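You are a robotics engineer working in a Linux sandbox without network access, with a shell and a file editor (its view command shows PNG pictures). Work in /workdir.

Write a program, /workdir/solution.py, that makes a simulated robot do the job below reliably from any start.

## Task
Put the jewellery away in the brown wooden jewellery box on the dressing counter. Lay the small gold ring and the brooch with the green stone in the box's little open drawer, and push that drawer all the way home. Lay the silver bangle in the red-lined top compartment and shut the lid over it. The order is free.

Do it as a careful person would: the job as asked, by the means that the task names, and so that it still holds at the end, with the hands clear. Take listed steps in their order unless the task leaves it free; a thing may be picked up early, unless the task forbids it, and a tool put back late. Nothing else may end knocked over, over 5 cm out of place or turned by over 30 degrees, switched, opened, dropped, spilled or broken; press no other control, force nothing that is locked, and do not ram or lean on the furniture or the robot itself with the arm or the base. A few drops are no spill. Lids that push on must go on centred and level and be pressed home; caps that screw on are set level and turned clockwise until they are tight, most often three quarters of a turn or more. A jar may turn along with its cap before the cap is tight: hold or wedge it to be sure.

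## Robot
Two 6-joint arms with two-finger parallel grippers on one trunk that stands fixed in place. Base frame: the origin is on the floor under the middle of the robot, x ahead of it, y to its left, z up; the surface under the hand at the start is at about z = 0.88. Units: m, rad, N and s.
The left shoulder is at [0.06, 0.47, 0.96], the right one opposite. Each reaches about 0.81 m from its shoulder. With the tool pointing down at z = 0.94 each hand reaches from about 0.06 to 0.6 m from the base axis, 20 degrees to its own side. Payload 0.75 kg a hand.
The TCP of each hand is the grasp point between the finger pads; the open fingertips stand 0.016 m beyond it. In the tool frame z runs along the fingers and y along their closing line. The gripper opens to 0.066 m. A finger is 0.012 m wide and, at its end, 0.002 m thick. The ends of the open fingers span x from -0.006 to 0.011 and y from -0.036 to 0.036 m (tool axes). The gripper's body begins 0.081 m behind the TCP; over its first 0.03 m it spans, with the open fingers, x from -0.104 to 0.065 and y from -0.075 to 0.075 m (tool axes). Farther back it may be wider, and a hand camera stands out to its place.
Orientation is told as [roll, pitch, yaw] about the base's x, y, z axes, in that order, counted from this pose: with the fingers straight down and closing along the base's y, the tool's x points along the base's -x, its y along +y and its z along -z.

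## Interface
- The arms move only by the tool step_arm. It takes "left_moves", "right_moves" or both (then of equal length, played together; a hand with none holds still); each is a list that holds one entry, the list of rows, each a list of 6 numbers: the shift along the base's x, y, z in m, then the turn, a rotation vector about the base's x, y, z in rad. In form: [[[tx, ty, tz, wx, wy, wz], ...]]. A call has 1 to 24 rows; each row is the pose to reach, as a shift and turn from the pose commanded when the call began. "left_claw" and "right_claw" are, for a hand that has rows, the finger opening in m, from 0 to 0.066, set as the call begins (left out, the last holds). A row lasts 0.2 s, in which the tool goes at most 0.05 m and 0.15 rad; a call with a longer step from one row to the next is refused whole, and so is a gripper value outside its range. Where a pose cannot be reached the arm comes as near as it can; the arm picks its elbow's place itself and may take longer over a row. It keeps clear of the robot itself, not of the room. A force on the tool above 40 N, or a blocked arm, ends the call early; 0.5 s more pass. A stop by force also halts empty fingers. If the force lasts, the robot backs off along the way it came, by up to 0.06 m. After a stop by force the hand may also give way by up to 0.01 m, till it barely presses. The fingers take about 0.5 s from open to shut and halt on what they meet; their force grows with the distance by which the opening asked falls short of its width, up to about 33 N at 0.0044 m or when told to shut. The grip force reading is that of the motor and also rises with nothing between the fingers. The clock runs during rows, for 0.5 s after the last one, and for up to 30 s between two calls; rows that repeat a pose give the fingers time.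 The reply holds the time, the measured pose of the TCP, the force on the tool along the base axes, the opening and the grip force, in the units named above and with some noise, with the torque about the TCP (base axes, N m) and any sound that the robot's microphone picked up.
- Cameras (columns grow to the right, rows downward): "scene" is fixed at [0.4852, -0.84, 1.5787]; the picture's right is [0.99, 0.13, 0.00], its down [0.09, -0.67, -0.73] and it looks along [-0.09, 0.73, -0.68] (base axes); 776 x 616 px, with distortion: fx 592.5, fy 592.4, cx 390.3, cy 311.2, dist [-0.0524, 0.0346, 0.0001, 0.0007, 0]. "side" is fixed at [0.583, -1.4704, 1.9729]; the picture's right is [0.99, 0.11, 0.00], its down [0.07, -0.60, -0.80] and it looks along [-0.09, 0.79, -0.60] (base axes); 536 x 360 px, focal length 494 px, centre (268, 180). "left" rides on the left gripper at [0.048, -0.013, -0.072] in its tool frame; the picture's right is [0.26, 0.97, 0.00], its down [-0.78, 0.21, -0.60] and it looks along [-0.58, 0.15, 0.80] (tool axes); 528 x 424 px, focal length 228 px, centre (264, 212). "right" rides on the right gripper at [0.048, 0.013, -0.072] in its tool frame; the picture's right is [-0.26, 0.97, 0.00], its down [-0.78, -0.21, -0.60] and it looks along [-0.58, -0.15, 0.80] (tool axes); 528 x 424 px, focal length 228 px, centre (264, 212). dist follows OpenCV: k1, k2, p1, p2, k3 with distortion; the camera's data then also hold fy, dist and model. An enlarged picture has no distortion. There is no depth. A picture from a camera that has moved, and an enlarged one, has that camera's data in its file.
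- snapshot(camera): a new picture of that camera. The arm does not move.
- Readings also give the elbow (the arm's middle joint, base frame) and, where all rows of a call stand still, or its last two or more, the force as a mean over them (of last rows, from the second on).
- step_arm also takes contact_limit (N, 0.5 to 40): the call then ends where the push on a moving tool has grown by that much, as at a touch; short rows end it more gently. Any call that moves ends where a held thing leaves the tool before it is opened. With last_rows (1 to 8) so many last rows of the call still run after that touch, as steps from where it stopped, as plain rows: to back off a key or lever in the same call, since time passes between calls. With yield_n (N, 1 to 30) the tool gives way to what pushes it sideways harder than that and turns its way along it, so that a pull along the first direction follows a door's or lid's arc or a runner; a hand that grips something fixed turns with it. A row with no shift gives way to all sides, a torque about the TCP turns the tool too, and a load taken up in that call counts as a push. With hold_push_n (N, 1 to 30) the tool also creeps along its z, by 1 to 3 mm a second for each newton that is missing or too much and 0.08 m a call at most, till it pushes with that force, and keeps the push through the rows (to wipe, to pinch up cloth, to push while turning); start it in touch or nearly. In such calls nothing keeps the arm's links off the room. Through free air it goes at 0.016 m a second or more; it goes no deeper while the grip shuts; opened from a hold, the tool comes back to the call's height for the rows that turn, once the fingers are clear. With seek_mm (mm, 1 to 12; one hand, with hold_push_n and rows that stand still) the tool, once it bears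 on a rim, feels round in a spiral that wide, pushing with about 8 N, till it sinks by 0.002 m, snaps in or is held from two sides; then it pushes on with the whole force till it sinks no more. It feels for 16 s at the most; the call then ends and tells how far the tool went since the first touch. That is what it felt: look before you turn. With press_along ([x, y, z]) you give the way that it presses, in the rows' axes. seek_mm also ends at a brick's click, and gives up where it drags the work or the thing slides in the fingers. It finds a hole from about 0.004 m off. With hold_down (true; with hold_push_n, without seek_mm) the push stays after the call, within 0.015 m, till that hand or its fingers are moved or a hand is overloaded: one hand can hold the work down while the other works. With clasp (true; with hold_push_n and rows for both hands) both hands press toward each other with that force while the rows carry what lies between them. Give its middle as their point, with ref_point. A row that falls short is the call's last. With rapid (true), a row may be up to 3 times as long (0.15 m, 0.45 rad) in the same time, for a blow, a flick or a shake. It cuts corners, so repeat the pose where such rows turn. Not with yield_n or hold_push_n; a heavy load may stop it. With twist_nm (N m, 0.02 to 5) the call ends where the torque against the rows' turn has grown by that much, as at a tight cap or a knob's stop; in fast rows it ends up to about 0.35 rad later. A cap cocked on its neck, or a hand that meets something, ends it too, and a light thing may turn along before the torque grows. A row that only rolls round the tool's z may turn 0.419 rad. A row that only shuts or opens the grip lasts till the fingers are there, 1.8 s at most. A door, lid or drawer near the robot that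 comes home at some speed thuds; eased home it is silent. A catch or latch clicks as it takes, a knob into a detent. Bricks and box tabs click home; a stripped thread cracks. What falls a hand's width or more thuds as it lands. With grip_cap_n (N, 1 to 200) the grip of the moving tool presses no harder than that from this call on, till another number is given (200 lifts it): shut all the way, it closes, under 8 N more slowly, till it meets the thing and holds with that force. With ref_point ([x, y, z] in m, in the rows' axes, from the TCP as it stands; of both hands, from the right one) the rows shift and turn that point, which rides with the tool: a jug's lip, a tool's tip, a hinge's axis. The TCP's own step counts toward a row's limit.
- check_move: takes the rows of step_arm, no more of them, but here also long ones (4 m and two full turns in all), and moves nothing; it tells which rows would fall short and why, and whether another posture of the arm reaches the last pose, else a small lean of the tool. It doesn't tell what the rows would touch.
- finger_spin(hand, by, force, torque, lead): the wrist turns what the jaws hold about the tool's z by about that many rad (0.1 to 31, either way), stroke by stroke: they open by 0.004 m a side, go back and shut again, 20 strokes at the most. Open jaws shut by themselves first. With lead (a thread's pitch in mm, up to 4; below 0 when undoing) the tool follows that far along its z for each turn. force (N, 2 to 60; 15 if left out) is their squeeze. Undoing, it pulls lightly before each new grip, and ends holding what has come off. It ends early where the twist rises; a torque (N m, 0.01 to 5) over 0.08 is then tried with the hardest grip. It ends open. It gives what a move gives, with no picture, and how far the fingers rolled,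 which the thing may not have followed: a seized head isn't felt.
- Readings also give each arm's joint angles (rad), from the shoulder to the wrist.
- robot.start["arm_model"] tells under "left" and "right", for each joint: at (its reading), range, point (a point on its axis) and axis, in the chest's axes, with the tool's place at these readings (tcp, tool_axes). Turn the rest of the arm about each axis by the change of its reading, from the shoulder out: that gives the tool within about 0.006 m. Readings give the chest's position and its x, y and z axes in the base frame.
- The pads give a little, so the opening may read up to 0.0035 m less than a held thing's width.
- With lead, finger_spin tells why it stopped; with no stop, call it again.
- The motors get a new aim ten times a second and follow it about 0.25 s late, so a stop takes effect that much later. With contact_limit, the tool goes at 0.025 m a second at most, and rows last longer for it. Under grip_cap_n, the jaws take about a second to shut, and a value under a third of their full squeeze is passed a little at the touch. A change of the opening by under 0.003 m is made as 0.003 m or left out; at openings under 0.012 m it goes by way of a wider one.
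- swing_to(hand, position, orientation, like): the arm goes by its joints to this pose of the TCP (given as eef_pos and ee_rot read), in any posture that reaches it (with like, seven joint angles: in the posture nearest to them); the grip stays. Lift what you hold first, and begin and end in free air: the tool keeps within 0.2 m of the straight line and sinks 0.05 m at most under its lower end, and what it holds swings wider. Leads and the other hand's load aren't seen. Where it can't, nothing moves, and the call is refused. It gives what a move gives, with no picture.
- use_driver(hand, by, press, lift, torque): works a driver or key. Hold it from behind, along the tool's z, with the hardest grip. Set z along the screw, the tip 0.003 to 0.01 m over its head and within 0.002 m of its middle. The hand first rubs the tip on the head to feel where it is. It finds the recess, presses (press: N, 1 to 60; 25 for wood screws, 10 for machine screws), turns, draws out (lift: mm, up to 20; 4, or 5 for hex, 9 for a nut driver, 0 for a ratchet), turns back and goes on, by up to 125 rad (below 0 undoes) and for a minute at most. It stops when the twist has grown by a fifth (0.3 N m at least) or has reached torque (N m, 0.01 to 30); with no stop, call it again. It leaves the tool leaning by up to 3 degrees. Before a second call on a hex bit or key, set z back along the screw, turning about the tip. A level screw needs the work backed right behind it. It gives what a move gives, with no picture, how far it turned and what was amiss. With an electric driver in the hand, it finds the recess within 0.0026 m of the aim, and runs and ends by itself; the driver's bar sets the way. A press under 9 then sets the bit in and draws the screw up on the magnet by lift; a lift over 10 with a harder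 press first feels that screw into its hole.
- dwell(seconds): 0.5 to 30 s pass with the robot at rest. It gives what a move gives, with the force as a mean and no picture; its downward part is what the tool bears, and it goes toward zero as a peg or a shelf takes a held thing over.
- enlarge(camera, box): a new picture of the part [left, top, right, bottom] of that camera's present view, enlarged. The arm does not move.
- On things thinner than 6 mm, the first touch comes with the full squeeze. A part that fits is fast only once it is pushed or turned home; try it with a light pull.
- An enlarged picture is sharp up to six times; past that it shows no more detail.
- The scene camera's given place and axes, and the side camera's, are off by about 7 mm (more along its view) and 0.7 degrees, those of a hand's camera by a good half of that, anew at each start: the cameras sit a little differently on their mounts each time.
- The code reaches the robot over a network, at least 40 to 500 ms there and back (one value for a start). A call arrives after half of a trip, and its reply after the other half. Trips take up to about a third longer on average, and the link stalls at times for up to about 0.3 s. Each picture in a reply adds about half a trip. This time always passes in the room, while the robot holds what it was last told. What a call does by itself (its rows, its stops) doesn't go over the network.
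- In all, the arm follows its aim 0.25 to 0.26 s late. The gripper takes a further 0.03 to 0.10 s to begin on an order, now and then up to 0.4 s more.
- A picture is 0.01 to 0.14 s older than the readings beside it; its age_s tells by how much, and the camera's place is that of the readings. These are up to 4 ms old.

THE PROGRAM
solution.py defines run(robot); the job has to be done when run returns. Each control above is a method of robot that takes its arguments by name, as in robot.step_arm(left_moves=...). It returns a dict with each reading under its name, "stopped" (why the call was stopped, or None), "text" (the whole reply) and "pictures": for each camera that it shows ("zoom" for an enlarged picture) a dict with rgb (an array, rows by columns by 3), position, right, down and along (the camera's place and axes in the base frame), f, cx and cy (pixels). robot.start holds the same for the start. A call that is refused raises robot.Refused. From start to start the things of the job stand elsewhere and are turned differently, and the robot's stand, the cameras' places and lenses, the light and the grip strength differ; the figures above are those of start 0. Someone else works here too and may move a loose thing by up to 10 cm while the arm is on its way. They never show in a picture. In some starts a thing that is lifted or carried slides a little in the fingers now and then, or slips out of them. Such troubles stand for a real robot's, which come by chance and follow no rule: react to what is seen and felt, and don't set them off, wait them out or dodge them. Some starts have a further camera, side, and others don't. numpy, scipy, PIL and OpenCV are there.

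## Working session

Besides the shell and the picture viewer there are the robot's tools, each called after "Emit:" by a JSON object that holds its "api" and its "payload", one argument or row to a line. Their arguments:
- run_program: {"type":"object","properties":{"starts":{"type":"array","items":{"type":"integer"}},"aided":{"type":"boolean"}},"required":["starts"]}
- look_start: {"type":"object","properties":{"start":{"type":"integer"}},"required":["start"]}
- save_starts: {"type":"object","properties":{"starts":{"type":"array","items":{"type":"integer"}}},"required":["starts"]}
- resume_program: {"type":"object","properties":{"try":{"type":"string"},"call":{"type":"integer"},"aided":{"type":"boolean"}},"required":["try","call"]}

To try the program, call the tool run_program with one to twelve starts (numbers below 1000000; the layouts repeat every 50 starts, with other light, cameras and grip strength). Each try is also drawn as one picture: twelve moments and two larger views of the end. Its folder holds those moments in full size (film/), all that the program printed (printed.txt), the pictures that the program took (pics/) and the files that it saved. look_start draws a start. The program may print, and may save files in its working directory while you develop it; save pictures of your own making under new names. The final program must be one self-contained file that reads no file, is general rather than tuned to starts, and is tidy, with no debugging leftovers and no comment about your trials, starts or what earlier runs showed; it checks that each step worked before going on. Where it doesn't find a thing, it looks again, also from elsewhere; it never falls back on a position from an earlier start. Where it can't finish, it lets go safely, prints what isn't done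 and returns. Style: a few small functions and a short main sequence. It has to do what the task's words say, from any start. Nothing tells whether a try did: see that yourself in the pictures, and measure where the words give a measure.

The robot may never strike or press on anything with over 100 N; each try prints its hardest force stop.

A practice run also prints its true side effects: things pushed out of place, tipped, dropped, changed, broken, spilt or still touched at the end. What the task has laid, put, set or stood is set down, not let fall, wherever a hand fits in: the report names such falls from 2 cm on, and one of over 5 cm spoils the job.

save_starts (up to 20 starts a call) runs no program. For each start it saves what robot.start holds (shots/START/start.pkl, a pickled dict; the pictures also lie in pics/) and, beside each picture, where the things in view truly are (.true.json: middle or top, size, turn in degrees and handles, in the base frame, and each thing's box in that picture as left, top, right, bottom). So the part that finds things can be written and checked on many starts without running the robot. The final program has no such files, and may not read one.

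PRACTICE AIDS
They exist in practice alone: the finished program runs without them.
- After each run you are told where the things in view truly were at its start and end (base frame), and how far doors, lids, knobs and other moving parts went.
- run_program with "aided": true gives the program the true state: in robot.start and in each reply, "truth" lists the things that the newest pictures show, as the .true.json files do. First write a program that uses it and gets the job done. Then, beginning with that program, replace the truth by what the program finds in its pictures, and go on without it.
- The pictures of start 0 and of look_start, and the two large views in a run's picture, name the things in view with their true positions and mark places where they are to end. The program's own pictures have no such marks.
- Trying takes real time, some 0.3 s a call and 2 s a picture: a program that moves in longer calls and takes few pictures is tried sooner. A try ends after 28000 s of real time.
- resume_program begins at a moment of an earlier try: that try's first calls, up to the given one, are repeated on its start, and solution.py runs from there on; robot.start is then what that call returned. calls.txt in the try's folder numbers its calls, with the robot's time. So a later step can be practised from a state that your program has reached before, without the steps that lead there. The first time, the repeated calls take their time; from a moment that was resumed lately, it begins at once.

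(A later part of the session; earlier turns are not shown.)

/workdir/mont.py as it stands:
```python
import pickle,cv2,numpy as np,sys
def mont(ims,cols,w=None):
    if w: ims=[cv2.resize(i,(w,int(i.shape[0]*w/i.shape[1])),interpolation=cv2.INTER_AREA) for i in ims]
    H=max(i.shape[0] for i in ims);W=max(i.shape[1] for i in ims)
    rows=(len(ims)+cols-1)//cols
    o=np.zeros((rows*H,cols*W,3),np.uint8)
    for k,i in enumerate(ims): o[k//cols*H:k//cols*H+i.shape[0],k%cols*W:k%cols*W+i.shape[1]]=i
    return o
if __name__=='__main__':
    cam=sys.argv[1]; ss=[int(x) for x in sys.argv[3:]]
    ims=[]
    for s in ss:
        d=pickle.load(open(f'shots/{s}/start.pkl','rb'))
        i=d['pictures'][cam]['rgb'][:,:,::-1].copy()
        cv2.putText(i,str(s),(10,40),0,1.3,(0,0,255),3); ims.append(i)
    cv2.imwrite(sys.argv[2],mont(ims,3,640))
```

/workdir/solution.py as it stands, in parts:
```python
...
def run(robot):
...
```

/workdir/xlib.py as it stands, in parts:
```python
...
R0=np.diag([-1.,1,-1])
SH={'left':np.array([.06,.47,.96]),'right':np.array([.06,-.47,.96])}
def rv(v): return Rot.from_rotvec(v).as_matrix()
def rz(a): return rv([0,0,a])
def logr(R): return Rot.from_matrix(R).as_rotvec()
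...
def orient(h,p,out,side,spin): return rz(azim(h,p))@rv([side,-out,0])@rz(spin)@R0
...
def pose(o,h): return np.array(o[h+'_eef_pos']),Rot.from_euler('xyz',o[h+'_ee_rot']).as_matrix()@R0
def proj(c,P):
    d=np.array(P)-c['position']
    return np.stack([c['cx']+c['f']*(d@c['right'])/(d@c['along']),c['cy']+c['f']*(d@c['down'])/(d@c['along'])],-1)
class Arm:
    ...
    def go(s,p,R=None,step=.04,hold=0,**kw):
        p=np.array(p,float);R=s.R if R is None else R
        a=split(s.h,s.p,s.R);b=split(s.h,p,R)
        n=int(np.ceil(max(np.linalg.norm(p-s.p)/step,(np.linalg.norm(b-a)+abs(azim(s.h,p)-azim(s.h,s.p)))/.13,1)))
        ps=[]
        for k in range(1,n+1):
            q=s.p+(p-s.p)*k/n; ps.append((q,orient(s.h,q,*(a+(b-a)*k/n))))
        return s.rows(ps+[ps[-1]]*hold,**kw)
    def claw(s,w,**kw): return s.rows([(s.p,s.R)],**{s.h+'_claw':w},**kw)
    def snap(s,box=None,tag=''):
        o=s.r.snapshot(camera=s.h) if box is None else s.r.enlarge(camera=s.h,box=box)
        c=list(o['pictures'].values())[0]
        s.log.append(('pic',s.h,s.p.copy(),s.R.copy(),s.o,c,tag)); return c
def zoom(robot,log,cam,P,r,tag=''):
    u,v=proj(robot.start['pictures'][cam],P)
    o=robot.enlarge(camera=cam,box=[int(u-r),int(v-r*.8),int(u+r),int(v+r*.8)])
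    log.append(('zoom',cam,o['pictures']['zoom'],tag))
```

View /workdir/v/a.png

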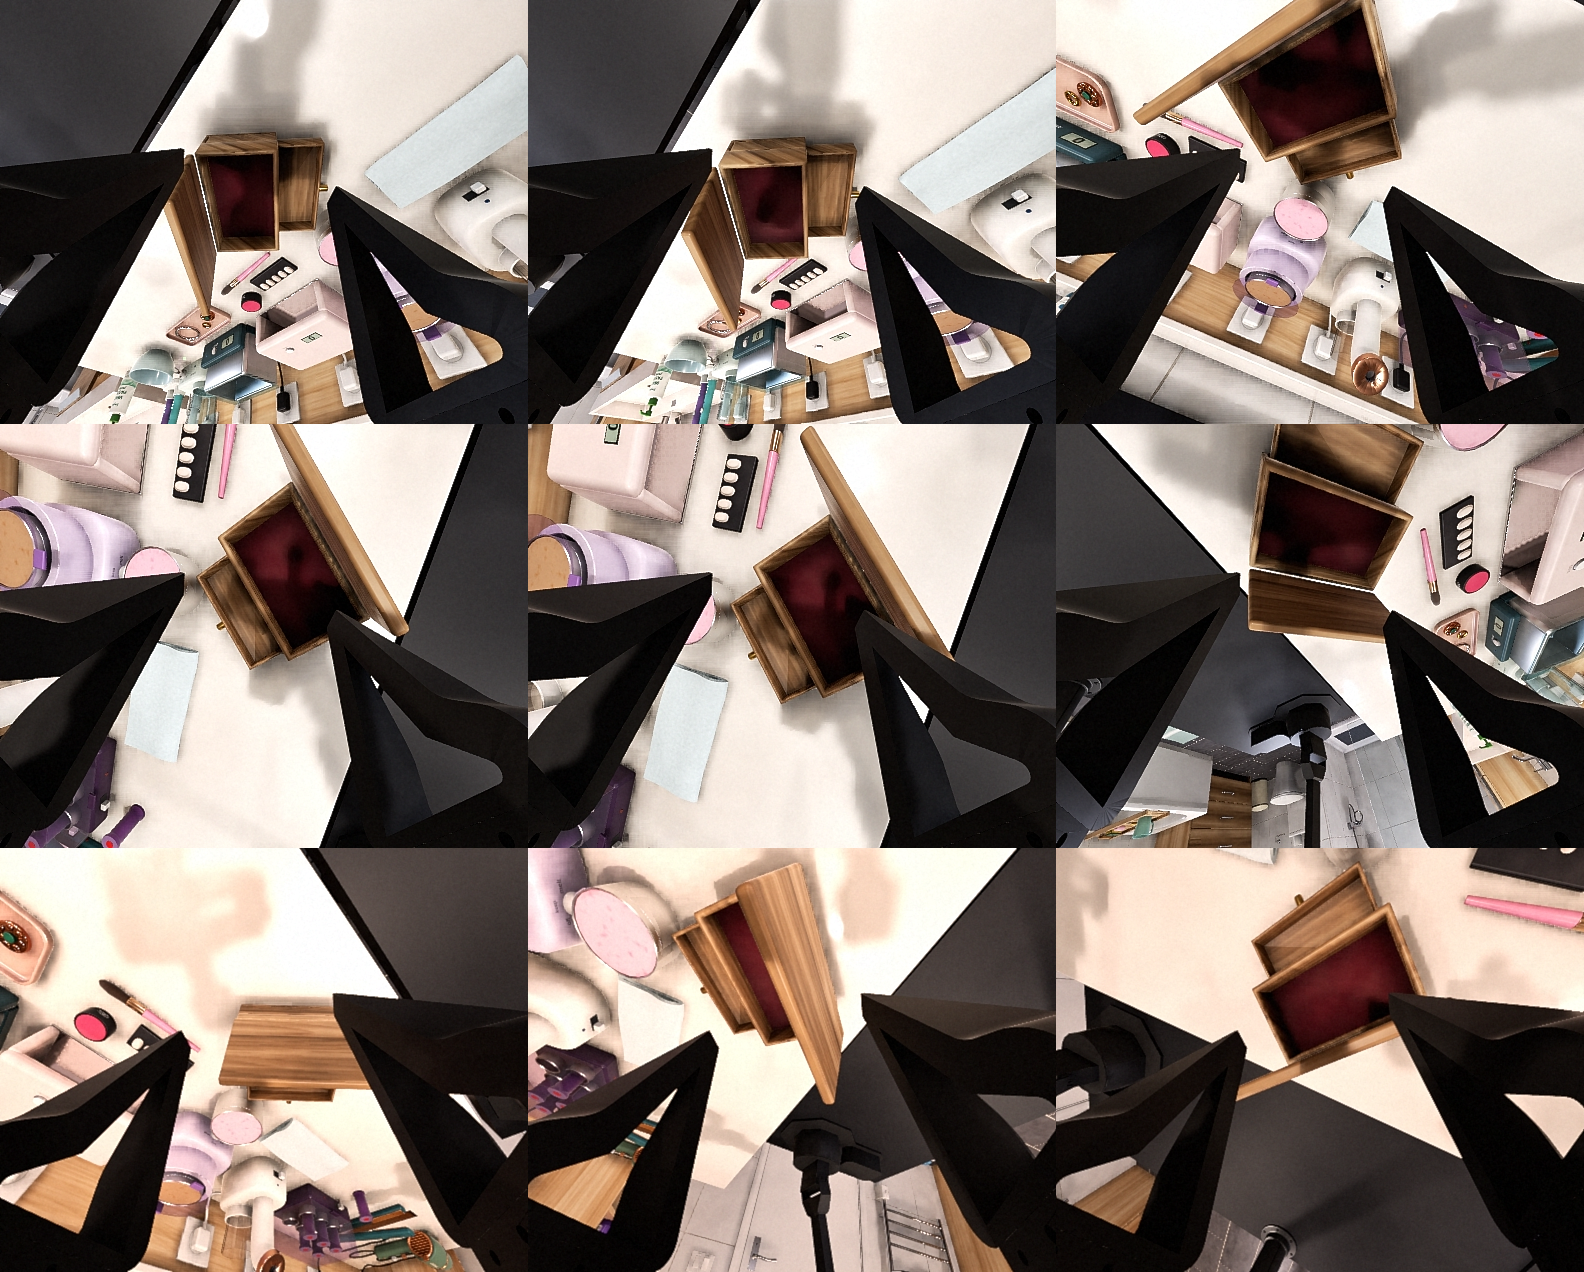

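```bash
cd /workdir; cat > boxfit0.py <<'E'
import numpy as np,cv2,pickle,json
from xlib import *
from scipy.optimize import least_squares
from scipy.ndimage import map_coordinates
G=dict(W=.08,D=.048,H=.068,w=.074,d=.042,fl=.039,dw=.072,df=.108,dz0=.007,dz1=.031,dt=.004,kz=.02,kf=.122,lw=.08,l0=.002,l1=.098,t0=.001,t1=.009,ang=85.)
def edges(g):
    # box frame: x = front (drawer way), y = across, z up
    E=[]
    def rect(x0,x1,y,z): 
        c=[(x0,-y,z),(x1,-y,z),(x1,y,z),(x0,y,z)]; return [(c[i],c[(i+1)%4]) for i in range(4)]
    E+=rect(-g['D'],g['D'],g['W'],g['H'])+rect(-g['d'],g['d'],g['w'],g['H'])+rect(-g['d'],g['d'],g['w'],g['fl'])+rect(-g['D'],g['D'],g['W'],0)
    E+=[((a*g['D'],b*g['W'],0),(a*g['D'],b*g['W'],g['H'])) for a in(-1,1) for b in(-1,1)]
    E+=rect(g['D'],g['df'],g['dw'],g['dz1'])[:3]+rect(g['D'],g['df'],g['dw'],g['dz0'])[:3]+rect(g['D'],g['df']-g['dt'],g['dw']-g['dt'],g['dz1'])[:3]+rect(g['D'],g['df']-g['dt'],g['dw']-g['dt'],.011)[:3]
    E+=[((g['df'],b*g['dw'],g['dz0']),(g['df'],b*g['dw'],g['dz1'])) for b in(-1,1)]
    E+=[((g['df'],0,g['kz']),(g['kf'],0,g['kz']))]
    a=np.radians(g['ang'])
    L=lambda l,y,t:(-.048+l*np.cos(a)-t*np.sin(a),y,.069+l*np.sin(a)+t*np.cos(a))
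    for t in(g['t0'],g['t1']):
        c=[L(g['l0'],-g['lw'],t),L(g['l1'],-g['lw'],t),L(g['l1'],g['lw'],t),L(g['l0'],g['lw'],t)];E+=[(c[i],c[(i+1)%4]) for i in range(4)]
    return np.array(E,float)
E
python3 - <<'E'
import sys; sys.path.insert(0,'/workdir')
from boxfit0 import *
from mont import mont
import os; os.chdir('/workdir')
log=pickle.load(open('runs/003_start0/log.pkl','rb'))
c=log[0]['pictures']['zoom']
# hand-picked corners of the top rim (outer) + lining corner to pin the camera
def W(P): return np.array([.396,.03,.88])+np.array(P)@rz(np.radians(-136)).T
pts=[((.048,-.08,.068),(254,270)),((-.048,-.08,.068),(410,204)),((-.048,.08,.068),(623,359)),((.048,.08,.068),(460,438)),((.048,.08,0),(457,551)),((-.048,.08,0),(613,470)),((-.042,-.074,.039),(408,262))]
def cam(x):
    d=dict(c);R=rv(x[:3]);d['position']=c['position']+x[3:]
    for k in('right','down','along'):d[k]=R@c[k]
    return d
r=least_squares(lambda x:np.r_[np.concatenate([proj(cam(x),W(p))-q for p,q in pts]),x[:3]/.012,x[3:]/.007],np.zeros(6));print(r.x,r.fun.round(1))
im=cv2.resize(c['rgb'][:,:,::-1],None,fx=2,fy=2,interpolation=cv2.INTER_CUBIC)
for a,b in edges(G):
    p,q=proj(cam(r.x),W([a,b]))*2
    cv2.line(im,tuple((p*16).astype(int)),tuple((q*16).astype(int)),(255,200,0),1,cv2.LINE_AA,4)
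cv2.imwrite('v/a.png',im[:,280:1340])
E
```

```text
[ 0.00665515  0.00214452 -0.00641304 -0.00817511  0.00115719  0.00536652] [-0.2  0.8  0.8 -0.  -0.3 -1.1 -0.1 -0.5 -0.3  0.6 -0.3  0.8  0.3 -0.6
  0.6  0.2 -0.5 -1.2  0.2  0.8]
```

View /workdir/v/a.png

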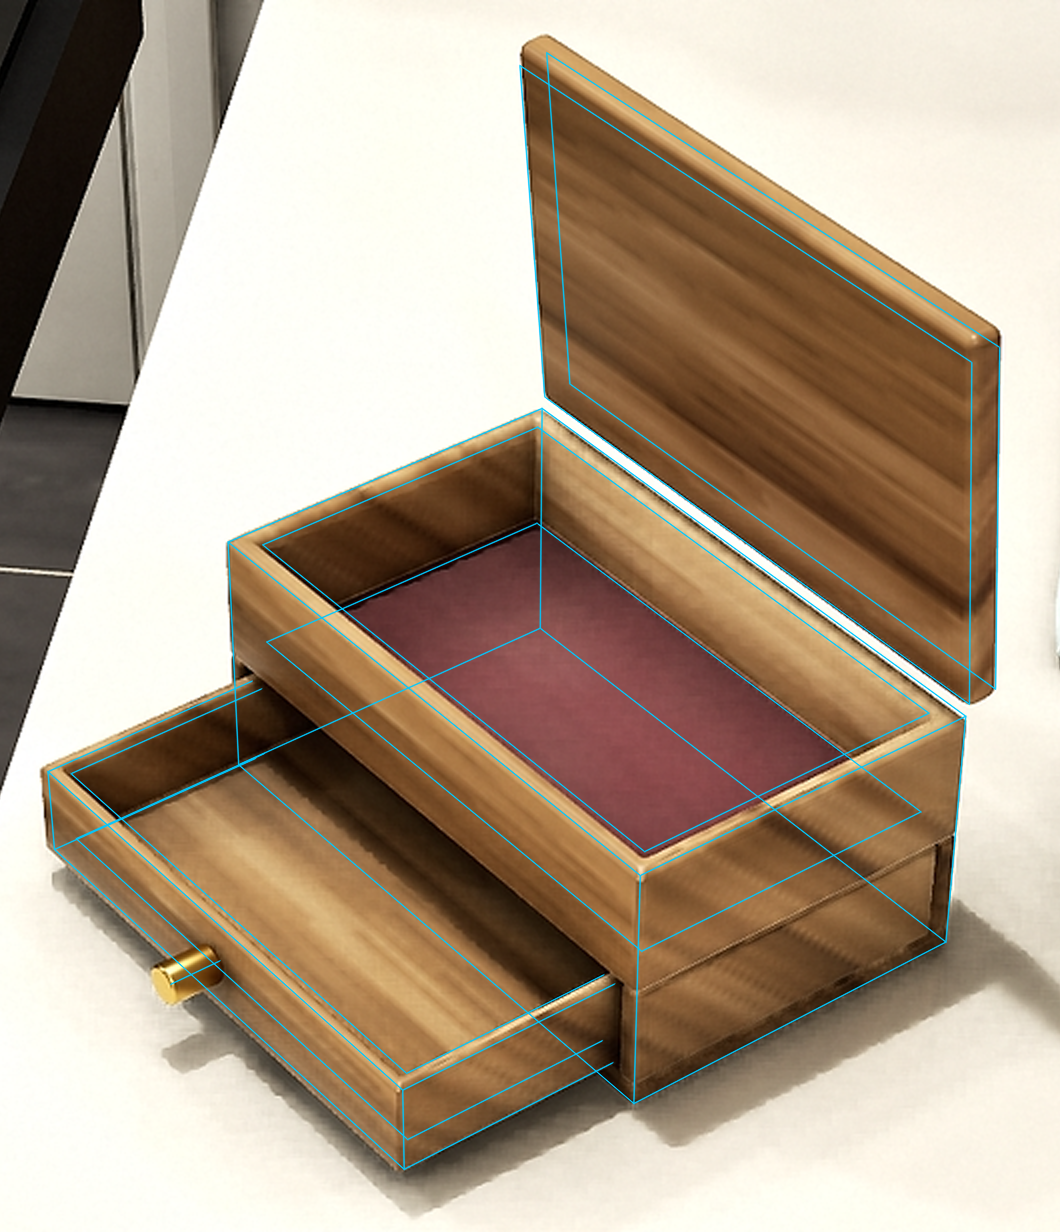

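```bash
cd /workdir; cat >> xlib.py <<'E'
UP,FORE,HAND,BEND=.30585,.3,.1998,.19595
def ik(h,p,R):
    w=p-HAND*R[:,2]-SH[h]; a=np.arctan2(w[1],w[0]); r=np.hypot(w[0],w[1]); d=np.hypot(r,w[2])
    e=np.arccos(np.clip((d*d-UP**2-FORE**2)/(2*UP*FORE),-1,1))
    up=np.arctan2(w[2],r)+np.arctan2(FORE*np.sin(e),UP+FORE*np.cos(e))
    F=rz(a)@rv([0,e-up,0])     # forearm frame: x along it
    M=F.T@R@np.array([[0,0,-1],[0,1,0],[1,0,0.]])
    q=Rot.from_matrix(M).as_euler('XYX')
    return np.array([a,np.pi/2-up-BEND,e+BEND,*q])
E
python3 - <<'E'
import pickle,numpy as np
from xlib import *
np.set_printoptions(precision=1,suppress=True,linewidth=150)
for run in('004_start11','004_start8'):
  log=pickle.load(open(f'runs/{run}/log.pkl','rb'))
  prev={}
  for e in log:
    if e[0]=='move':
        h=e[1];p,R=pose(e[4],h); q=np.array(e[4][h+'_joint angles'])[[0,1,3,4,5,6]]
        if h=='left': q=q*[-1,1,1,-1,1,-1]
        qc=ik(h,e[2],e[3]); qm=ik(h,p,R)
        if run.endswith('11') and h not in prev: print('ikcheck',(qm-q)*1e3)
        print(h[0],'lag',(qc-qm)*1e3,'dir',np.sign(qc-prev.get(h,qc)).astype(int),np.round(qm[1:3]*100)); prev[h]=qc
E
```

```text
ikcheck [-0.3 -0.1  0.1 -1.5 -0.1 -2.3]
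l lag [-22.7 -17.3  19.1  22.5 -18.2 -13.7] dir [0 0 0 0 0 0] [-27. 144.]
ikcheck [-0.  -0.9  1.3  1.1 -0.7 -0.2]
r lag [  9.  -12.5   3.  -15.1  -4.5   3.2] dir [0 0 0 0 0 0] [-27. 146.]
l lag [-10.1   9.5  -2.8  18.6  -9.8  -1.7] dir [-1  1 -1 -1 -1 -1] [ 16. 116.]
l lag [ -9.2 -17.4   8.9  17.7 -18.6  -8.6] dir [ 0 -1  1  1 -1 -1] [  3. 142.]
l lag [ -8.7 -18.6  15.   17.9 -11.6  -8.3] dir [ 0 -1  1 -1  1  1] [ -6. 146.]
l lag [-12.2  13.2  -9.   19.5  -4.5  -9. ] dir [-1  1 -1  1  1 -1] [ 18. 116.]
l lag [ -0.2 -14.1  -5.2  -2.    2.3   0.7] dir [ 1 -1  1 -1 -1 -1] [ 18. 120.]
l lag [  8.9 -30.3  23.3 -25.5 -35.8  16.9] dir [ 0 -1  1 -1 -1 -1] [  6. 143.]
l lag [ 10.8 -16.5  17.7 -37.5 -34.4  36.2] dir [ 0  1  1  1 -1  0] [  5. 153.]
l lag [ -9.6   4.5   3.1  26.5 -20.6  -9.7] dir [-1  1 -1 -1  1  1] [ 12. 127.]
l lag [ -9.6  -8.7  25.2  20.6 -43.5  -6.5] dir [ 1  1 -1 -1  1  1] [ 17. 117.]
l lag [  3.6 -36.3  35.9 -14.7 -57.7  11.4] dir [ 0 -1  1  0 -1  1] [  6. 142.]
l lag [-18.4 -22.5  17.1  22.  -22.2 -21.8] dir [ 1 -1  1  1  1 -1] [-31. 152.]
l lag [-22.2   0.5  16.8  23.  -15.9 -24.1] dir [ 1  1 -1 -1  1 -1] [-28. 144.]
r lag [  6.5   0.9  -5.5 -15.1   2.6  -2.8] dir [ 1  1 -1 -1 -1  1] [43. 76.]
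r lag [  4.1 -37.7  18.8 -14.1 -16.   -2.2] dir [ 0 -1  1  1 -1  1] [ 26. 113.]
r lag [  4.5 -33.8  17.3 -14.3  -6.5  -0.2] dir [ 0 -1  1 -1  1 -1] [ 16. 120.]
r lag [  8.1   6.3 -11.4 -17.1   3.    1.3] dir [ 0  1 -1 -1  1 -1] [46. 75.]
r lag [  6.5 -51.4  55.5 -18.2 -51.8   2.6] dir [ 0 -1  1 -1 -1 -1] [47. 76.]
r lag [ -1.  -51.3  38.4   8.3 -49.   -8.5] dir [ 0 -1  1  1 -1 -1] [ 29. 114.]
r lag [ -2.6 -46.   42.1  15.7 -62.8 -12.1] dir [ 0  1  1 -1 -1  0] [ 29. 124.]
r lag [  4.5  10.8 -23.3 -11.4  13.2  12.1] dir [ 0  1 -1  1  1  1] [36. 95.]
r lag [ -0.3  12.7 -29.4   6.3  21.9   4.7] dir [ 0  1 -1  1  1  1] [40. 84.]
r lag [ -6.1 -44.   26.7  22.7 -35.3 -14.9] dir [ 0 -1  1 -1 -1  1] [ 28. 115.]
r lag [  9.1 -18.4   1.5 -11.7  -0.5   5.3] dir [-1 -1  1  0  1 -1] [-30. 153.]
r lag [  9.3   2.6   4.  -15.2  -3.8   5.4] dir [-1  1 -1  0  1 -1] [-29. 146.]
l lag [  1.2   8.5 -10.2   0.   -0.3   3.2] dir [0 0 0 0 0 0] [-29. 147.]
r lag [ 12.8 -23.6  15.3 -15.   -5.9   8.9] dir [0 0 0 0 0 0] [-26. 145.]
l lag [ -1.8   4.7 -12.4   2.1  -1.3   9.8] dir [-1  1 -1 -1 -1  1] [  4. 133.]
l lag [ -0.7 -26.7   1.7   4.7  -0.1   3.4] dir [ 0 -1  1  1 -1  1] [ -8. 156.]
l lag [ -0.  -27.5   7.1   5.    6.4   0.4] dir [ 0 -1  1  1  1  1] [-17. 158.]
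l lag [  6.7  10.5 -21.5   0.    8.9   7.8] dir [ 0  1 -1 -1  1 -1] [  6. 134.]
l lag [  9.1 -20.9  11.4 -13.  -14.3  11.9] dir [ 0 -1  1  1 -1 -1] [  6. 134.]
l lag [  4.3 -38.3  22.8  -3.3 -33.2  -2. ] dir [ 0 -1  1  0 -1 -1] [ -5. 157.]
l lag [  7.3 -26.4  22.8 -11.8 -35.9  17.6] dir [-1  1  1  0 -1 -1] [ -5. 166.]
l lag [  4.2   6.8 -16.7   3.1   6.    5. ] dir [ 1  1 -1  0  1  1] [  0. 144.]
l lag [-0.7  0.8 -7.  11.4 -7.1  2.9] dir [ 0  1 -1 -1  1  1] [  4. 136.]
l lag [ -1.9 -36.8  17.5   5.4 -27.8   2.2] dir [ 0 -1  1  1 -1  1] [ -5. 157.]
l lag [ 3.2 -7.5 -3.9  2.3  1.5 -4.3] dir [ 1 -1 -1 -1  1 -1] [-35. 157.]
l lag [ 0.8  8.7 -9.3  0.   3.6 -8.2] dir [ 1  1 -1  1  1 -1] [-29. 147.]
r lag [  8.9   4.2  -2.4 -17.   -3.8  -0.7] dir [ 1  1 -1  1 -1  1] [35. 88.]
r lag [  6.6 -30.   18.3 -14.  -15.2  -2.5] dir [ 0 -1  1  1 -1 -1] [ 20. 121.]
r lag [  3.7 -21.    3.5 -13.8   1.6  -4.6] dir [ 0 -1  1 -1  1 -1] [  9. 128.]
r lag [  2.6   7.   -4.6 -15.8  -5.4  -2.3] dir [ 0  1 -1  1  1  1] [38. 86.]
r lag [  3.3 -35.1  35.1 -16.  -43.6  -2.9] dir [ 0 -1  1 -1 -1 -1] [38. 88.]
r lag [ -2.6 -45.7  40.5   9.2 -55.6 -13. ] dir [ 0 -1  1  0 -1 -1] [ 23. 121.]
r lag [ -6.  -36.6  34.   21.2 -54.9 -16.8] dir [ 0  1  1  0 -1 -1] [ 23. 131.]
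r lag [  3.7  16.3 -30.   -9.6  16.6   7.9] dir [ 0  1 -1  1  1  1] [ 29. 105.]
r lag [ -4.1   9.4 -18.3   7.9  11.9  -1.5] dir [ 0  1 -1  1  1  1] [34. 94.]
r lag [-11.2 -33.9  13.1  29.4 -22.6 -19.2] dir [ 0 -1  1 -1 -1  1] [ 22. 123.]
r lag [ 4.3 -8.6 -0.7 -7.8 -1.4 -1.5] dir [-1 -1  1  0  1 -1] [-33. 156.]
r lag [ 14.5   2.5  10.3 -15.3 -11.    6.5] dir [-1  1 -1  0  1 -1] [-29. 145.]
```

```bash
cd /workdir; cat > vis0.py <<'E'
import numpy as np,cv2
from scipy.spatial.transform import Rotation as Rot
from scipy.ndimage import map_coordinates, gaussian_filter1d
def rv(v): return Rot.from_rotvec(v).as_matrix()
WOOD,RED,BRASS=1,2,3
G=dict(W=.08,D=.048,H=.068,w=.074,d=.042,fl=.039,dw=.072,df=.0485,dz0=.007,dz1=.032,lw=.0795,l0=.0025,l1=.1015,t0=.0005,t1=.0085)
def box_parts(drawer=.06,lid=np.radians(85),g=G):
    P=[]
    def add(x0,x1,y0,y1,z0,z1,lab=WOOD,R=np.eye(3),o=np.zeros(3)):
        lo,hi=np.array([x0,y0,z0]),np.array([x1,y1,z1]);P.append((o+R@(lo+hi)/2,(hi-lo)/2,R,lab))
    W,D,H,w,d=[g[k] for k in'WDHwd']
    add(-D,D,-W,W,0,.036); add(-d,d,-w,w,.03,g['fl'],RED)
    add(-D,-d,-W,W,0,H);add(d,D,-W,W,.03,H);add(-D,D,-W,-w,0,H);add(-D,D,w,W,0,H)
    f=g['df']+drawer;dw=g['dw']
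    add(0,f,-dw,dw,g['dz0'],.011);add(f-.004,f,-dw,dw,g['dz0'],g['dz1']);add(0,f,-dw,-dw+.004,g['dz0'],g['dz1']);add(0,f,dw-.004,dw,g['dz0'],g['dz1'])
    add(f,f+.015,-.004,.004,.016,.024,BRASS)
    add(g['l0'],g['l1'],-g['lw'],g['lw'],g['t0'],g['t1'],WOOD,rv([0,-lid,0]),np.array([-.048,0,.069]))
    return P
def cast(P,o,d):
    depth=np.full(len(d),np.inf);lab=np.zeros(len(d),int)
    for c,h,R,l in P:
        oo=(o-c)@R;inv=1/(d@R+1e-12)
        a,b=(-h-oo)*inv,(h-oo)*inv
        t0=np.minimum(a,b).max(1);t1=np.maximum(a,b).min(1)
        m=(t0<t1)&(t0>0)&(t0<depth);depth[m]=t0[m];lab[m]=l
    return depth,lab
class Cam:
    def __init__(s,c):
        s.rgb=c['rgb'];s.p=np.array(c['position'],float);s.R=Rot.from_matrix(np.array([c['right'],c['down'],c['along']]).T).as_matrix();s.f=c['f'];s.c=np.array([c['cx'],c['cy']])
    def proj(s,P):
        d=(np.asarray(P)-s.p)@s.R;return s.c+s.f*d[...,:2]/d[...,2:]
    def rays(s,uv):
        n=(np.asarray(uv)-s.c)/s.f;return np.concatenate([n,np.ones(n.shape[:-1]+(1,))],-1)@s.R.T
def outline(P,cam,gap=.004):
    X,T=[],[]
    for c,h,R,l in P:
        if l==BRASS: continue
        for k in range(3):
            n=int(2*h[k]/gap)
            if n<3: continue
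            for a in(-1,1):
                for b in(-1,1):
                    q=np.zeros((n-1,3));q[:,k]=np.linspace(-h[k],h[k],n+1)[1:-1];q[:,(k+1)%3]=a*h[(k+1)%3];q[:,(k+2)%3]=b*h[(k+2)%3]
                    X.append(c+q@R.T);T.append(np.tile(R[:,k],(n-1,1)))
    X,T=np.vstack(X),np.vstack(T)
    z=(X-cam.p)@cam.R[:,2];m=z>.02;X,T,z=X[m],T[m],z[m]
    uv=cam.proj(X);t=cam.proj(X+1e-4*T)-uv;t/=np.linalg.norm(t,axis=1)[:,None]+1e-12;n=t[:,::-1]*[1,-1]
    e=(.00002*cam.f/z)[:,None]
    (da,la),(db,lb)=[cast(P,cam.p,cam.rays(uv+s*e*n)) for s in(1,-1)]
    m=((la==WOOD)!=(lb==WOOD))&(la!=BRASS)&(lb!=BRASS)&(np.abs(np.minimum(da,db)-z)<.001)
    n=n*np.where(la==WOOD,-1,1)[:,None]   # from wood outwards
    return X[m],uv[m],n[m],np.where(la==WOOD,lb,la)[m]
def woodness(rgb):
    a=cv2.GaussianBlur(rgb.astype(np.float32),(0,0),.6)
    v=a.min(2);m=(v>110)&(a.max(2)<250)
    wb=np.median(a[m]/a[m].mean(1,keepdims=True),0) if m.sum()>200 else np.ones(3)
    a=a/wb+8
    return np.log(a[...,1]/a[...,2]),np.log(a[...,0]/a[...,1]),a
def fit(P,cam,mask,ranges=(20,14,10,7,5,4,3,3),scale=1):
    gb,rg,a=woodness(cam.rgb);w=np.clip((gb-.1)/.3,0,1);lum=a.mean(2)
    x=np.zeros(6)
    for r in ranges:
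        X,uv,n,lab=outline(P,cam)
        H,W=w.shape;ok=(uv>3).all(1)&(uv<[W-4,H-4]).all(1);X,uv,n,lab=X[ok],uv[ok],n[ok],lab[ok]
        s=np.arange(-r-3,r+3.1,.5)*scale;pts=uv[:,None]+s[:,None]*n[:,None]-.5
        S=lambda im:map_coordinates(im,[pts[...,1],pts[...,0]],order=1,mode='nearest')
        g=-gaussian_filter1d(S(w),2,order=1,axis=1)
        if r<6:
            gl=gaussian_filter1d(S(lum),1.5,order=1,axis=1)
            g=np.where((lab==0)[:,None],np.abs(gl)/100*(g>.02),g)
        g[:,:6]=0;g[:,-6:]=0;g[S(mask.astype(np.float32))>0]=0
        k=(g*np.exp(-.5*(s/scale/r)**2)).argmax(1);i=np.arange(len(k));k=np.clip(k,1,len(s)-2)
        a_,b_,c_=g[i,k-1],g[i,k],g[i,k+1]
        off=s[k]+.25*scale*np.clip((a_-c_)/np.minimum(a_-2*b_+c_,-1e-9),-1,1)
        ok=b_>.04;X,uv,n,off=X[ok],uv[ok],n[ok],off[ok]
        q=X-cam.p;z=q@cam.R[:,2];xy=(uv-cam.c)/cam.f
        gp=cam.f/z[:,None]*(np.c_[n,-(n*xy).sum(1)]@cam.R.T)
        J=-np.c_[np.cross(q,gp),gp]
        wt=np.ones(len(off));prior=np.diag(1/np.array([.1]*3+[.02]*3)**2)*r
        for _ in range(8):
            d=np.linalg.solve(J.T@(J*wt[:,None])/scale**2+prior,J.T@(wt*off)/scale**2);res=(off-J@d)/scale;wt=1/(1+(res/(r/5))**2)**2
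        cam.R=rv(d[:3])@cam.R;cam.p=cam.p+d[3:]
    return X,uv+off[:,None]*n,res,n
E
cat > t1.py <<'E'
import pickle,sys,time
from vis0 import *
from xlib import pose,logr,rz,ik
from mont import mont
np.set_printoptions(precision=1,suppress=True,linewidth=150)
ims=[];out=[]
for run in sys.argv[1:]:
  log=pickle.load(open(f'runs/{run}/log.pkl','rb'));T=log[0][1]
  B=rz(np.radians(T['jewel box']['yaw']-90));o=np.array(T['jewel box']['top'])-[0,0,.039]
  for e in log:
    if e[0]!='pic':continue
    cam=Cam(e[5]);p0,R0=cam.p.copy(),cam.R.copy();cam.p=(cam.p-o)@B;cam.R=B.T@cam.R
    mask=cv2.dilate(cv2.morphologyEx((cam.rgb.max(2)<28).astype(np.uint8),cv2.MORPH_OPEN,np.ones((9,9))),np.ones((9,9)))
    t=time.time();X,uv,res,n=fit(box_parts(),cam,mask)
    dR=B@cam.R@R0.T;p1=o+B@cam.p;tp,tR=pose(e[4],e[1]);tcp=p1+dR@(tp-p0)
    A=rz(np.arctan2(tp[1]-(.47 if e[1]=='left' else -.47),tp[0]-.06))
    print(e[1][0],len(res),(abs(res)<.7).sum(),'rot(rad,tan,z)',np.degrees(logr(dR))@A,'tcp',(tcp-tp)@A*1e3,'cam',(p1-p0)@A*1e3,np.degrees(ik(e[1],tp,tR)).round())
    im=cam.rgb[:,:,::-1].copy()
    for q in outline(box_parts(),cam)[1]: cv2.circle(im,tuple((q-.5).round().astype(int)),1,(0,255,0),-1)
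    ims.append(im)
cv2.imwrite('v/a.png',mont(ims[:18],5,380))
E
python3 t1.py 004_start11 004_start8
```

```text
l 396 267 rot(rad,tan,z) [ 0.9 -0.5 -4.7] tcp [-10.4   4.6  -1.1] cam [-11.8   7.5  -1.6] [-57.   9.  66.  -1. 105.   0.]
l 434 334 rot(rad,tan,z) [ 0.8  0.6 -5.7] tcp [-5.8  7.8  0.9] cam [-6.  12.2  1.3] [-57.   1.  82.  -1.  93.   0.]
l 456 382 rot(rad,tan,z) [ 0.9  0.8 -5.5] tcp [-6.   7.9  0.6] cam [-5.9 12.1  1.2] [-57.  -4.  83.  -1.  95.   0.]
l 405 242 rot(rad,tan,z) [ 1.5  3.7 -4.9] tcp [ 3.3  3.  13.9] cam [ 7.2  5.1 16.7] [-56.  10.  66.  -1. 103.   1.]
l 367 230 rot(rad,tan,z) [ 1.   3.5 -6. ] tcp [3.5 9.  8.1] cam [ 2.6 10.6  8.9] [-57.  10.  69.   0.  85. -69.]
l 266 224 rot(rad,tan,z) [ 3.6  1.7 -4.9] tcp [1.1 3.7 1.6] cam [ 2.2 -1.9  0.4] [ -58.    3.   82.    1.   63. -150.]
l 248 206 rot(rad,tan,z) [ 4.1  1.5 -4.6] tcp [0.7 2.9 1.3] cam [ 1.5 -2.7  0.2] [ -58.    3.   88.    2.   51. -151.]
l 365 265 rot(rad,tan,z) [ 1.7  1.8 -5.6] tcp [ 1.  10.   2.6] cam [ 7.2 12.5  5.3] [-57.  10.  67.  -1.  88.  69.]
l 306 239 rot(rad,tan,z) [ 3.8  1.7 -4.9] tcp [1.9 4.4 1.5] cam [ 7.2 -0.6  3.9] [-57.   4.  81.   1.  64. 148.]
r 168 151 rot(rad,tan,z) [-1.7  2.8 -0.1] tcp [-5.5 -5.7  4.1] cam [-1.9 -3.4  6. ] [ 60.  25.  44.   1. 112.   0.]
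r 195 121 rot(rad,tan,z) [-5.4 -9.5 -0.1] tcp [-70.4  22.9   8.8] cam [-81.1  29.1  -2.4] [61. 15. 65.  1. 97.  0.]
r 206 139 rot(rad,tan,z) [-5.7 -6.  -2. ] tcp [-60.3  24.1   8.2] cam [-66.6  32.6   0.5] [61.  9. 69.  1. 98.  0.]
r 171 145 rot(rad,tan,z) [-1.8  2.9 -0.1] tcp [-5.6 -5.6  4.4] cam [-1.9 -3.2  6.3] [ 60.  26.  43.   1. 111.  -0.]
r 284 223 rot(rad,tan,z) [-1.5  3.1 -0.1] tcp [-6.9 -7.6  0.2] cam [-3.5 -5.9  3.7] [ 60.  27.  43.   1.  95. -69.]
r 234 160 rot(rad,tan,z) [-0.8  4.   0.9] tcp [ -3.  -16.2  -1.1] cam [  3.1 -15.2  -0.2] [  61.   17.   65.   -0.   68. -148.]
r 241 174 rot(rad,tan,z) [-1.3  3.9  0.7] tcp [ -2.  -12.9  -3.4] cam [  3.9 -11.2  -1.8] [  61.   16.   71.   -1.   56. -148.]
r 216 169 rot(rad,tan,z) [-2.2  3.   0.3] tcp [-1.3 -9.  -0.5] cam [ 1.9 -6.6 -1. ] [61. 23. 48. -0. 91. 68.]
r 261 186 rot(rad,tan,z) [-1.9  3.5  0.5] tcp [ -0.5 -12.6  -3.1] cam [ 4.7 -9.7 -3.9] [ 61.  16.  66.  -1.  67. 150.]
l 431 315 rot(rad,tan,z) [ 6.6 -2.1 -0.7] tcp [ 4.6 -9.7  2.1] cam [  1.8 -17.4  -1.7] [-61.   2.  76.  -0. 102.  -1.]
l 443 313 rot(rad,tan,z) [ 6.5 -2.1 -1.6] tcp [ 4.9 -7.5  2.3] cam [  2.  -13.5  -1.5] [-61.  -5.  90.  -0.  91.  -0.]
l 442 310 rot(rad,tan,z) [ 6.3 -2.4 -1.1] tcp [ 4.  -6.9  1.5] cam [  0.9 -13.2  -2.6] [-61. -10.  91.  -0.  94.  -0.]
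l 463 305 rot(rad,tan,z) [ 6.7 -2.2 -0.9] tcp [ 4.7 -9.9  1.7] cam [  1.8 -17.5  -2.1] [-62.   3.  77.  -0. 100.  -0.]
l 288 259 rot(rad,tan,z) [ 6.7 -1.9 -0.7] tcp [10.5 -8.9  5. ] cam [  7.7 -16.1  -2.1] [-62.   3.  77.   1.  84. -69.]
l 299 239 rot(rad,tan,z) [ 6.6 -1.9 -1.6] tcp [ 8.3 -5.1  7.9] cam [  5.  -15.1   5.8] [ -62.   -3.   90.    0.   62. -149.]
l 303 254 rot(rad,tan,z) [ 6.6 -1.9 -2.1] tcp [ 7.9 -7.5  8.3] cam [  4.4 -17.1   5.9] [ -62.   -3.   95.    1.   50. -150.]
l 349 234 rot(rad,tan,z) [ 9.  -0.9  0.6] tcp [  2.8 -16.8   8.9] cam [  1.4 -27.2  13.8] [-61.   2.  78.  -1.  83.  69.]
l 303 217 rot(rad,tan,z) [ 7.  -1.7 -1.6] tcp [ 5.  -4.6  6.7] cam [  3.4 -14.3  10.2] [-61.  -3.  90.  -0.  61. 149.]
r 402 272 rot(rad,tan,z) [ 1.1  1.2 -3. ] tcp [-16.8  -2.7   5. ] cam [-14.6  -1.6   6.2] [ 65.  20.  50.   1. 110.   0.]
r 394 304 rot(rad,tan,z) [ 1.6  1.2 -3.4] tcp [-16.2  -2.7   2.9] cam [-13.9  -1.6   4.4] [65. 11. 69.  1. 95.  0.]
r 400 306 rot(rad,tan,z) [ 1.8  1.2 -3.3] tcp [-17.1  -3.1   2. ] cam [-14.9  -2.2   3.5] [65.  5. 73.  1. 96.  0.]
r 396 281 rot(rad,tan,z) [ 1.   1.2 -3.1] tcp [-16.3  -2.4   5. ] cam [-14.1  -1.1   6.3] [ 66.  22.  49.   1. 109.   0.]
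r 387 227 rot(rad,tan,z) [ 1.8  1.6 -3.2] tcp [-14.8  -9.    5. ] cam [-15.3  -8.3   5.1] [ 66.  22.  51.   1.  93. -69.]
r 266 167 rot(rad,tan,z) [ 3.   4.  -3.2] tcp [  1.8 -12.1   7.9] cam [  5.4 -16.    6.4] [  66.   13.   69.   -1.   67. -148.]
r 242 158 rot(rad,tan,z) [ 3.3  2.  -2.9] tcp [ -6.7 -15.4   9.5] cam [ -5.9 -19.2   8. ] [  66.   13.   75.   -1.   55. -148.]
r 355 273 rot(rad,tan,z) [ 2.5  2.8 -3.6] tcp [-5.1  1.5  5. ] cam [ 1.5 -0.   8.4] [66. 19. 54. -0. 89. 69.]
r 331 215 rot(rad,tan,z) [ 3.9  2.2 -3. ] tcp [-2.  -7.3  4.9] cam [  2.1 -13.5   5.7] [ 66.  13.  71.  -2.  65. 150.]
```

View /workdir/v/a.png

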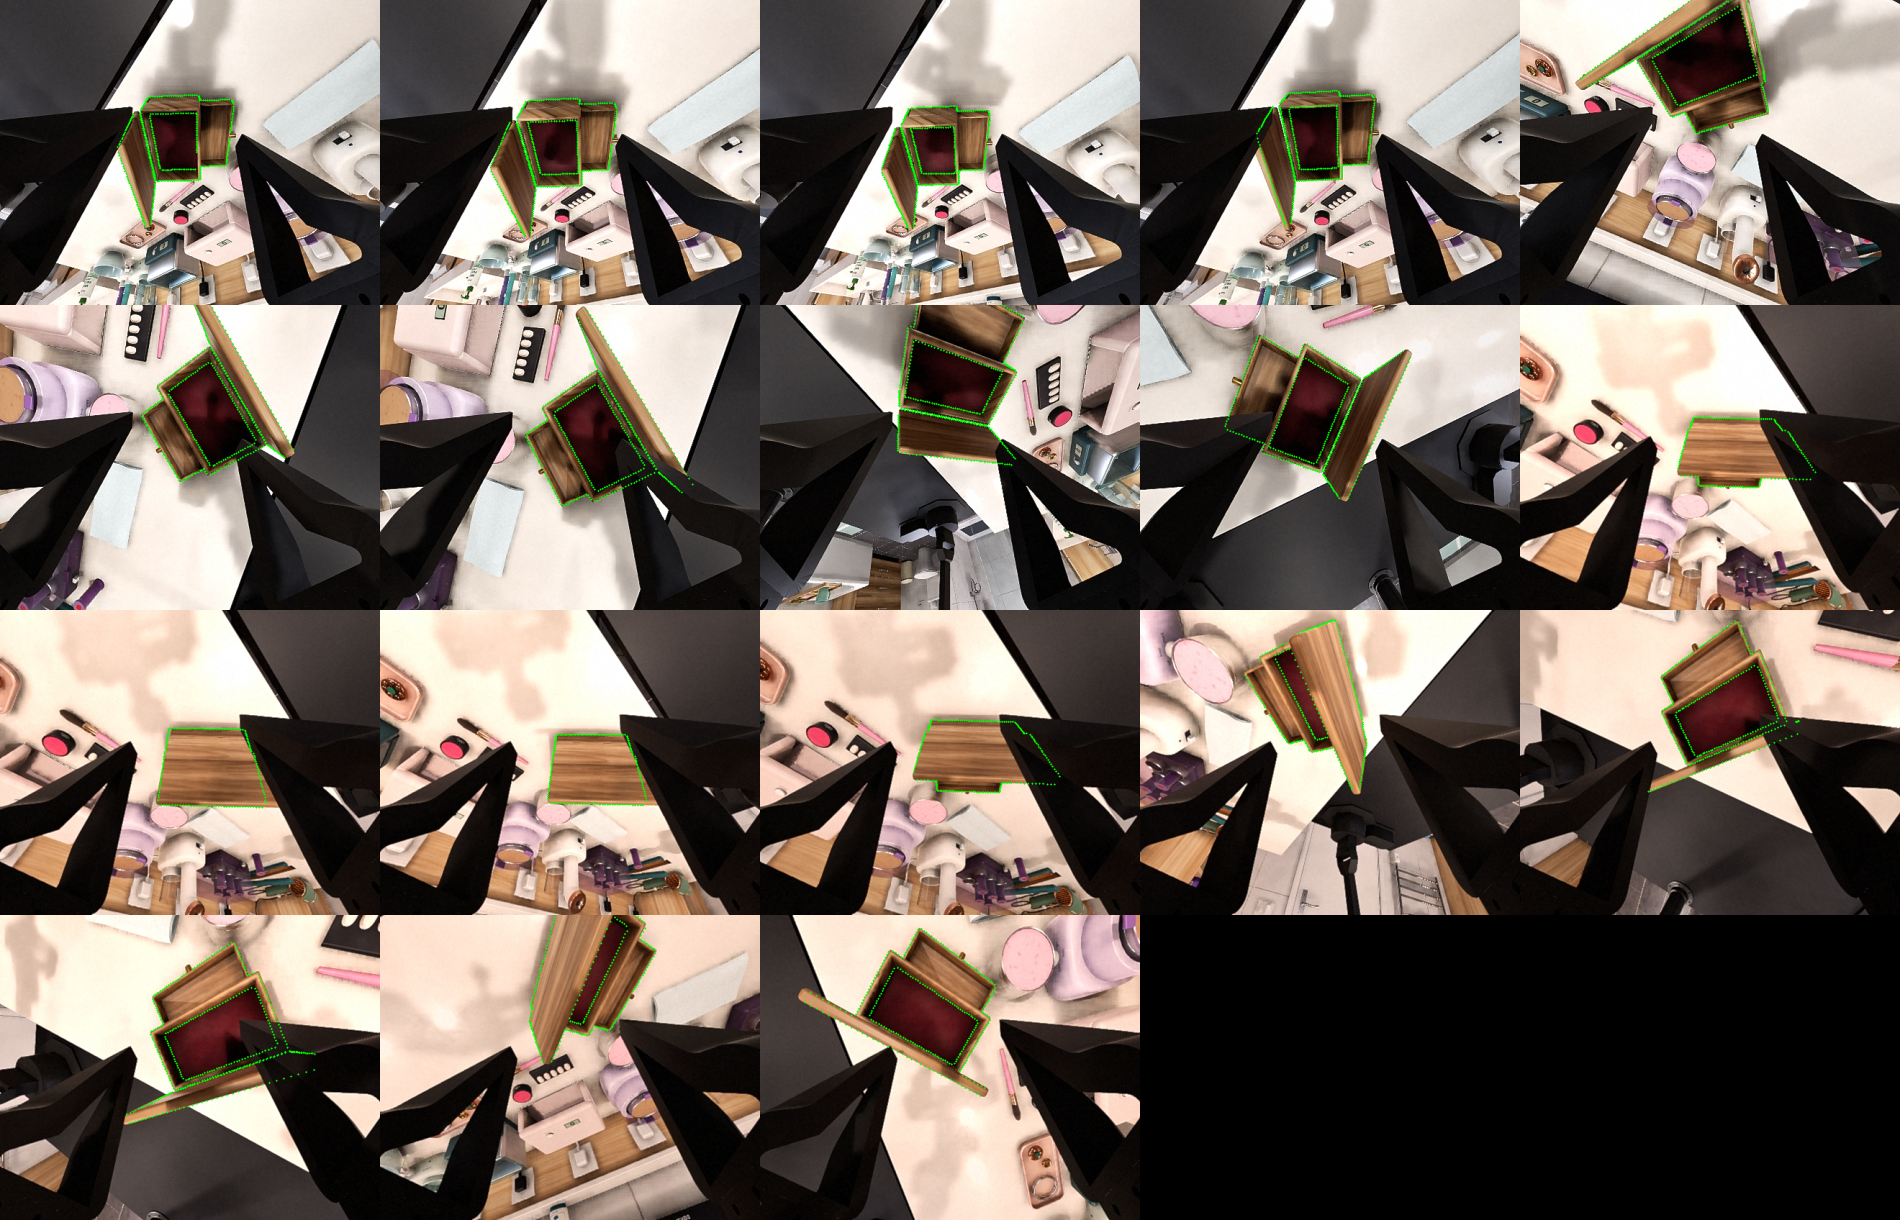

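```bash
cd /workdir; python3 - <<'E'
s=open('xlib.py').read()
s=s.replace("""        ps=[]
        for k in range(1,n+1):
            q=s.p+(p-s.p)*k/n; ps.append((q,orient(s.h,q,*(a+(b-a)*k/n))))
""","""        while True:
            ps=[(s.p,s.R)]
            for k in range(1,n+1):
                q=s.p+(p-s.p)*k/n; ps.append((q,orient(s.h,q,*(a+(b-a)*k/n))))
            if max(np.linalg.norm(logr(u[1]@v[1].T)) for u,v in zip(ps,ps[1:]))<.145: break
            n+=1
        ps=ps[1:]
""")
open('xlib.py','w').write(s)
E
cat > solution.py <<'E'
import sys; sys.path.insert(0,'/workdir')
from xlib import *
def run(robot):
    log=[]
    np.set_printoptions(precision=1,suppress=True,linewidth=150)
    a=Arm(robot,'right',log); c=robot.start['pictures']['scene']
    p=np.array([.42,-.5,1.06]); mid=None
    ray=p+[-.04,0,.05]-c['position'];ray/=np.linalg.norm(ray)
    z=np.array([.8,-.3,-.5]);z-=ray*(z@ray);z/=np.linalg.norm(z)
    for name,y in(('y',ray),('x',np.cross(z,ray))):
        R=np.array([np.cross(y,z),y,z]).T
        a.go(p,R,hold=2)
        for w in(.066,0.0) if name=='x' else (.066,):
            a.claw(w); zoom(robot,log,'scene',p-z*.075,125,(name,w,pose(a.o,'right')))
    p=np.array([.40,-.40,1.0]);a.go(p,orient('right',p,0,0,0),hold=2)
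    for w in(.066,.04,.02,0):
        a.claw(w);print(w,a.o['right_gripper_width'],a.o['right_finger_force']);a.snap(tag=w);a.snap([164,110,384,270],tag=w)
    p=np.array([.40,-.40,.93]);R=orient('right',p,.4,0,0);a.go(p,R)
    for k in range(14):
        o=a.go(a.p-[0,0,.004],R);m,mR=pose(o,'right');print(round(a.p[2],4),m*1e3,np.degrees(logr(mR@R.T)),o['right_contact_force'])
    for k in range(8):
        o=a.go(a.p+[0,0,.004],R);m,mR=pose(o,'right');print(round(a.p[2],4),m*1e3,np.degrees(logr(mR@R.T)),o['right_contact_force'])
    a.go(a.p+[0,0,.02],R)
    o=a.go(a.p-[0,0,.06],R,step=.005,contact_limit=4);print(o['text'][:60],o['stopped'],o['right_eef_pos'],o['right_contact_force'])
    o=robot.dwell(seconds=1);print(o['right_eef_pos'],o['right_contact_force'])
    pickle.dump(log,open('log.pkl','wb'))
E
```

```text
(no output)
```

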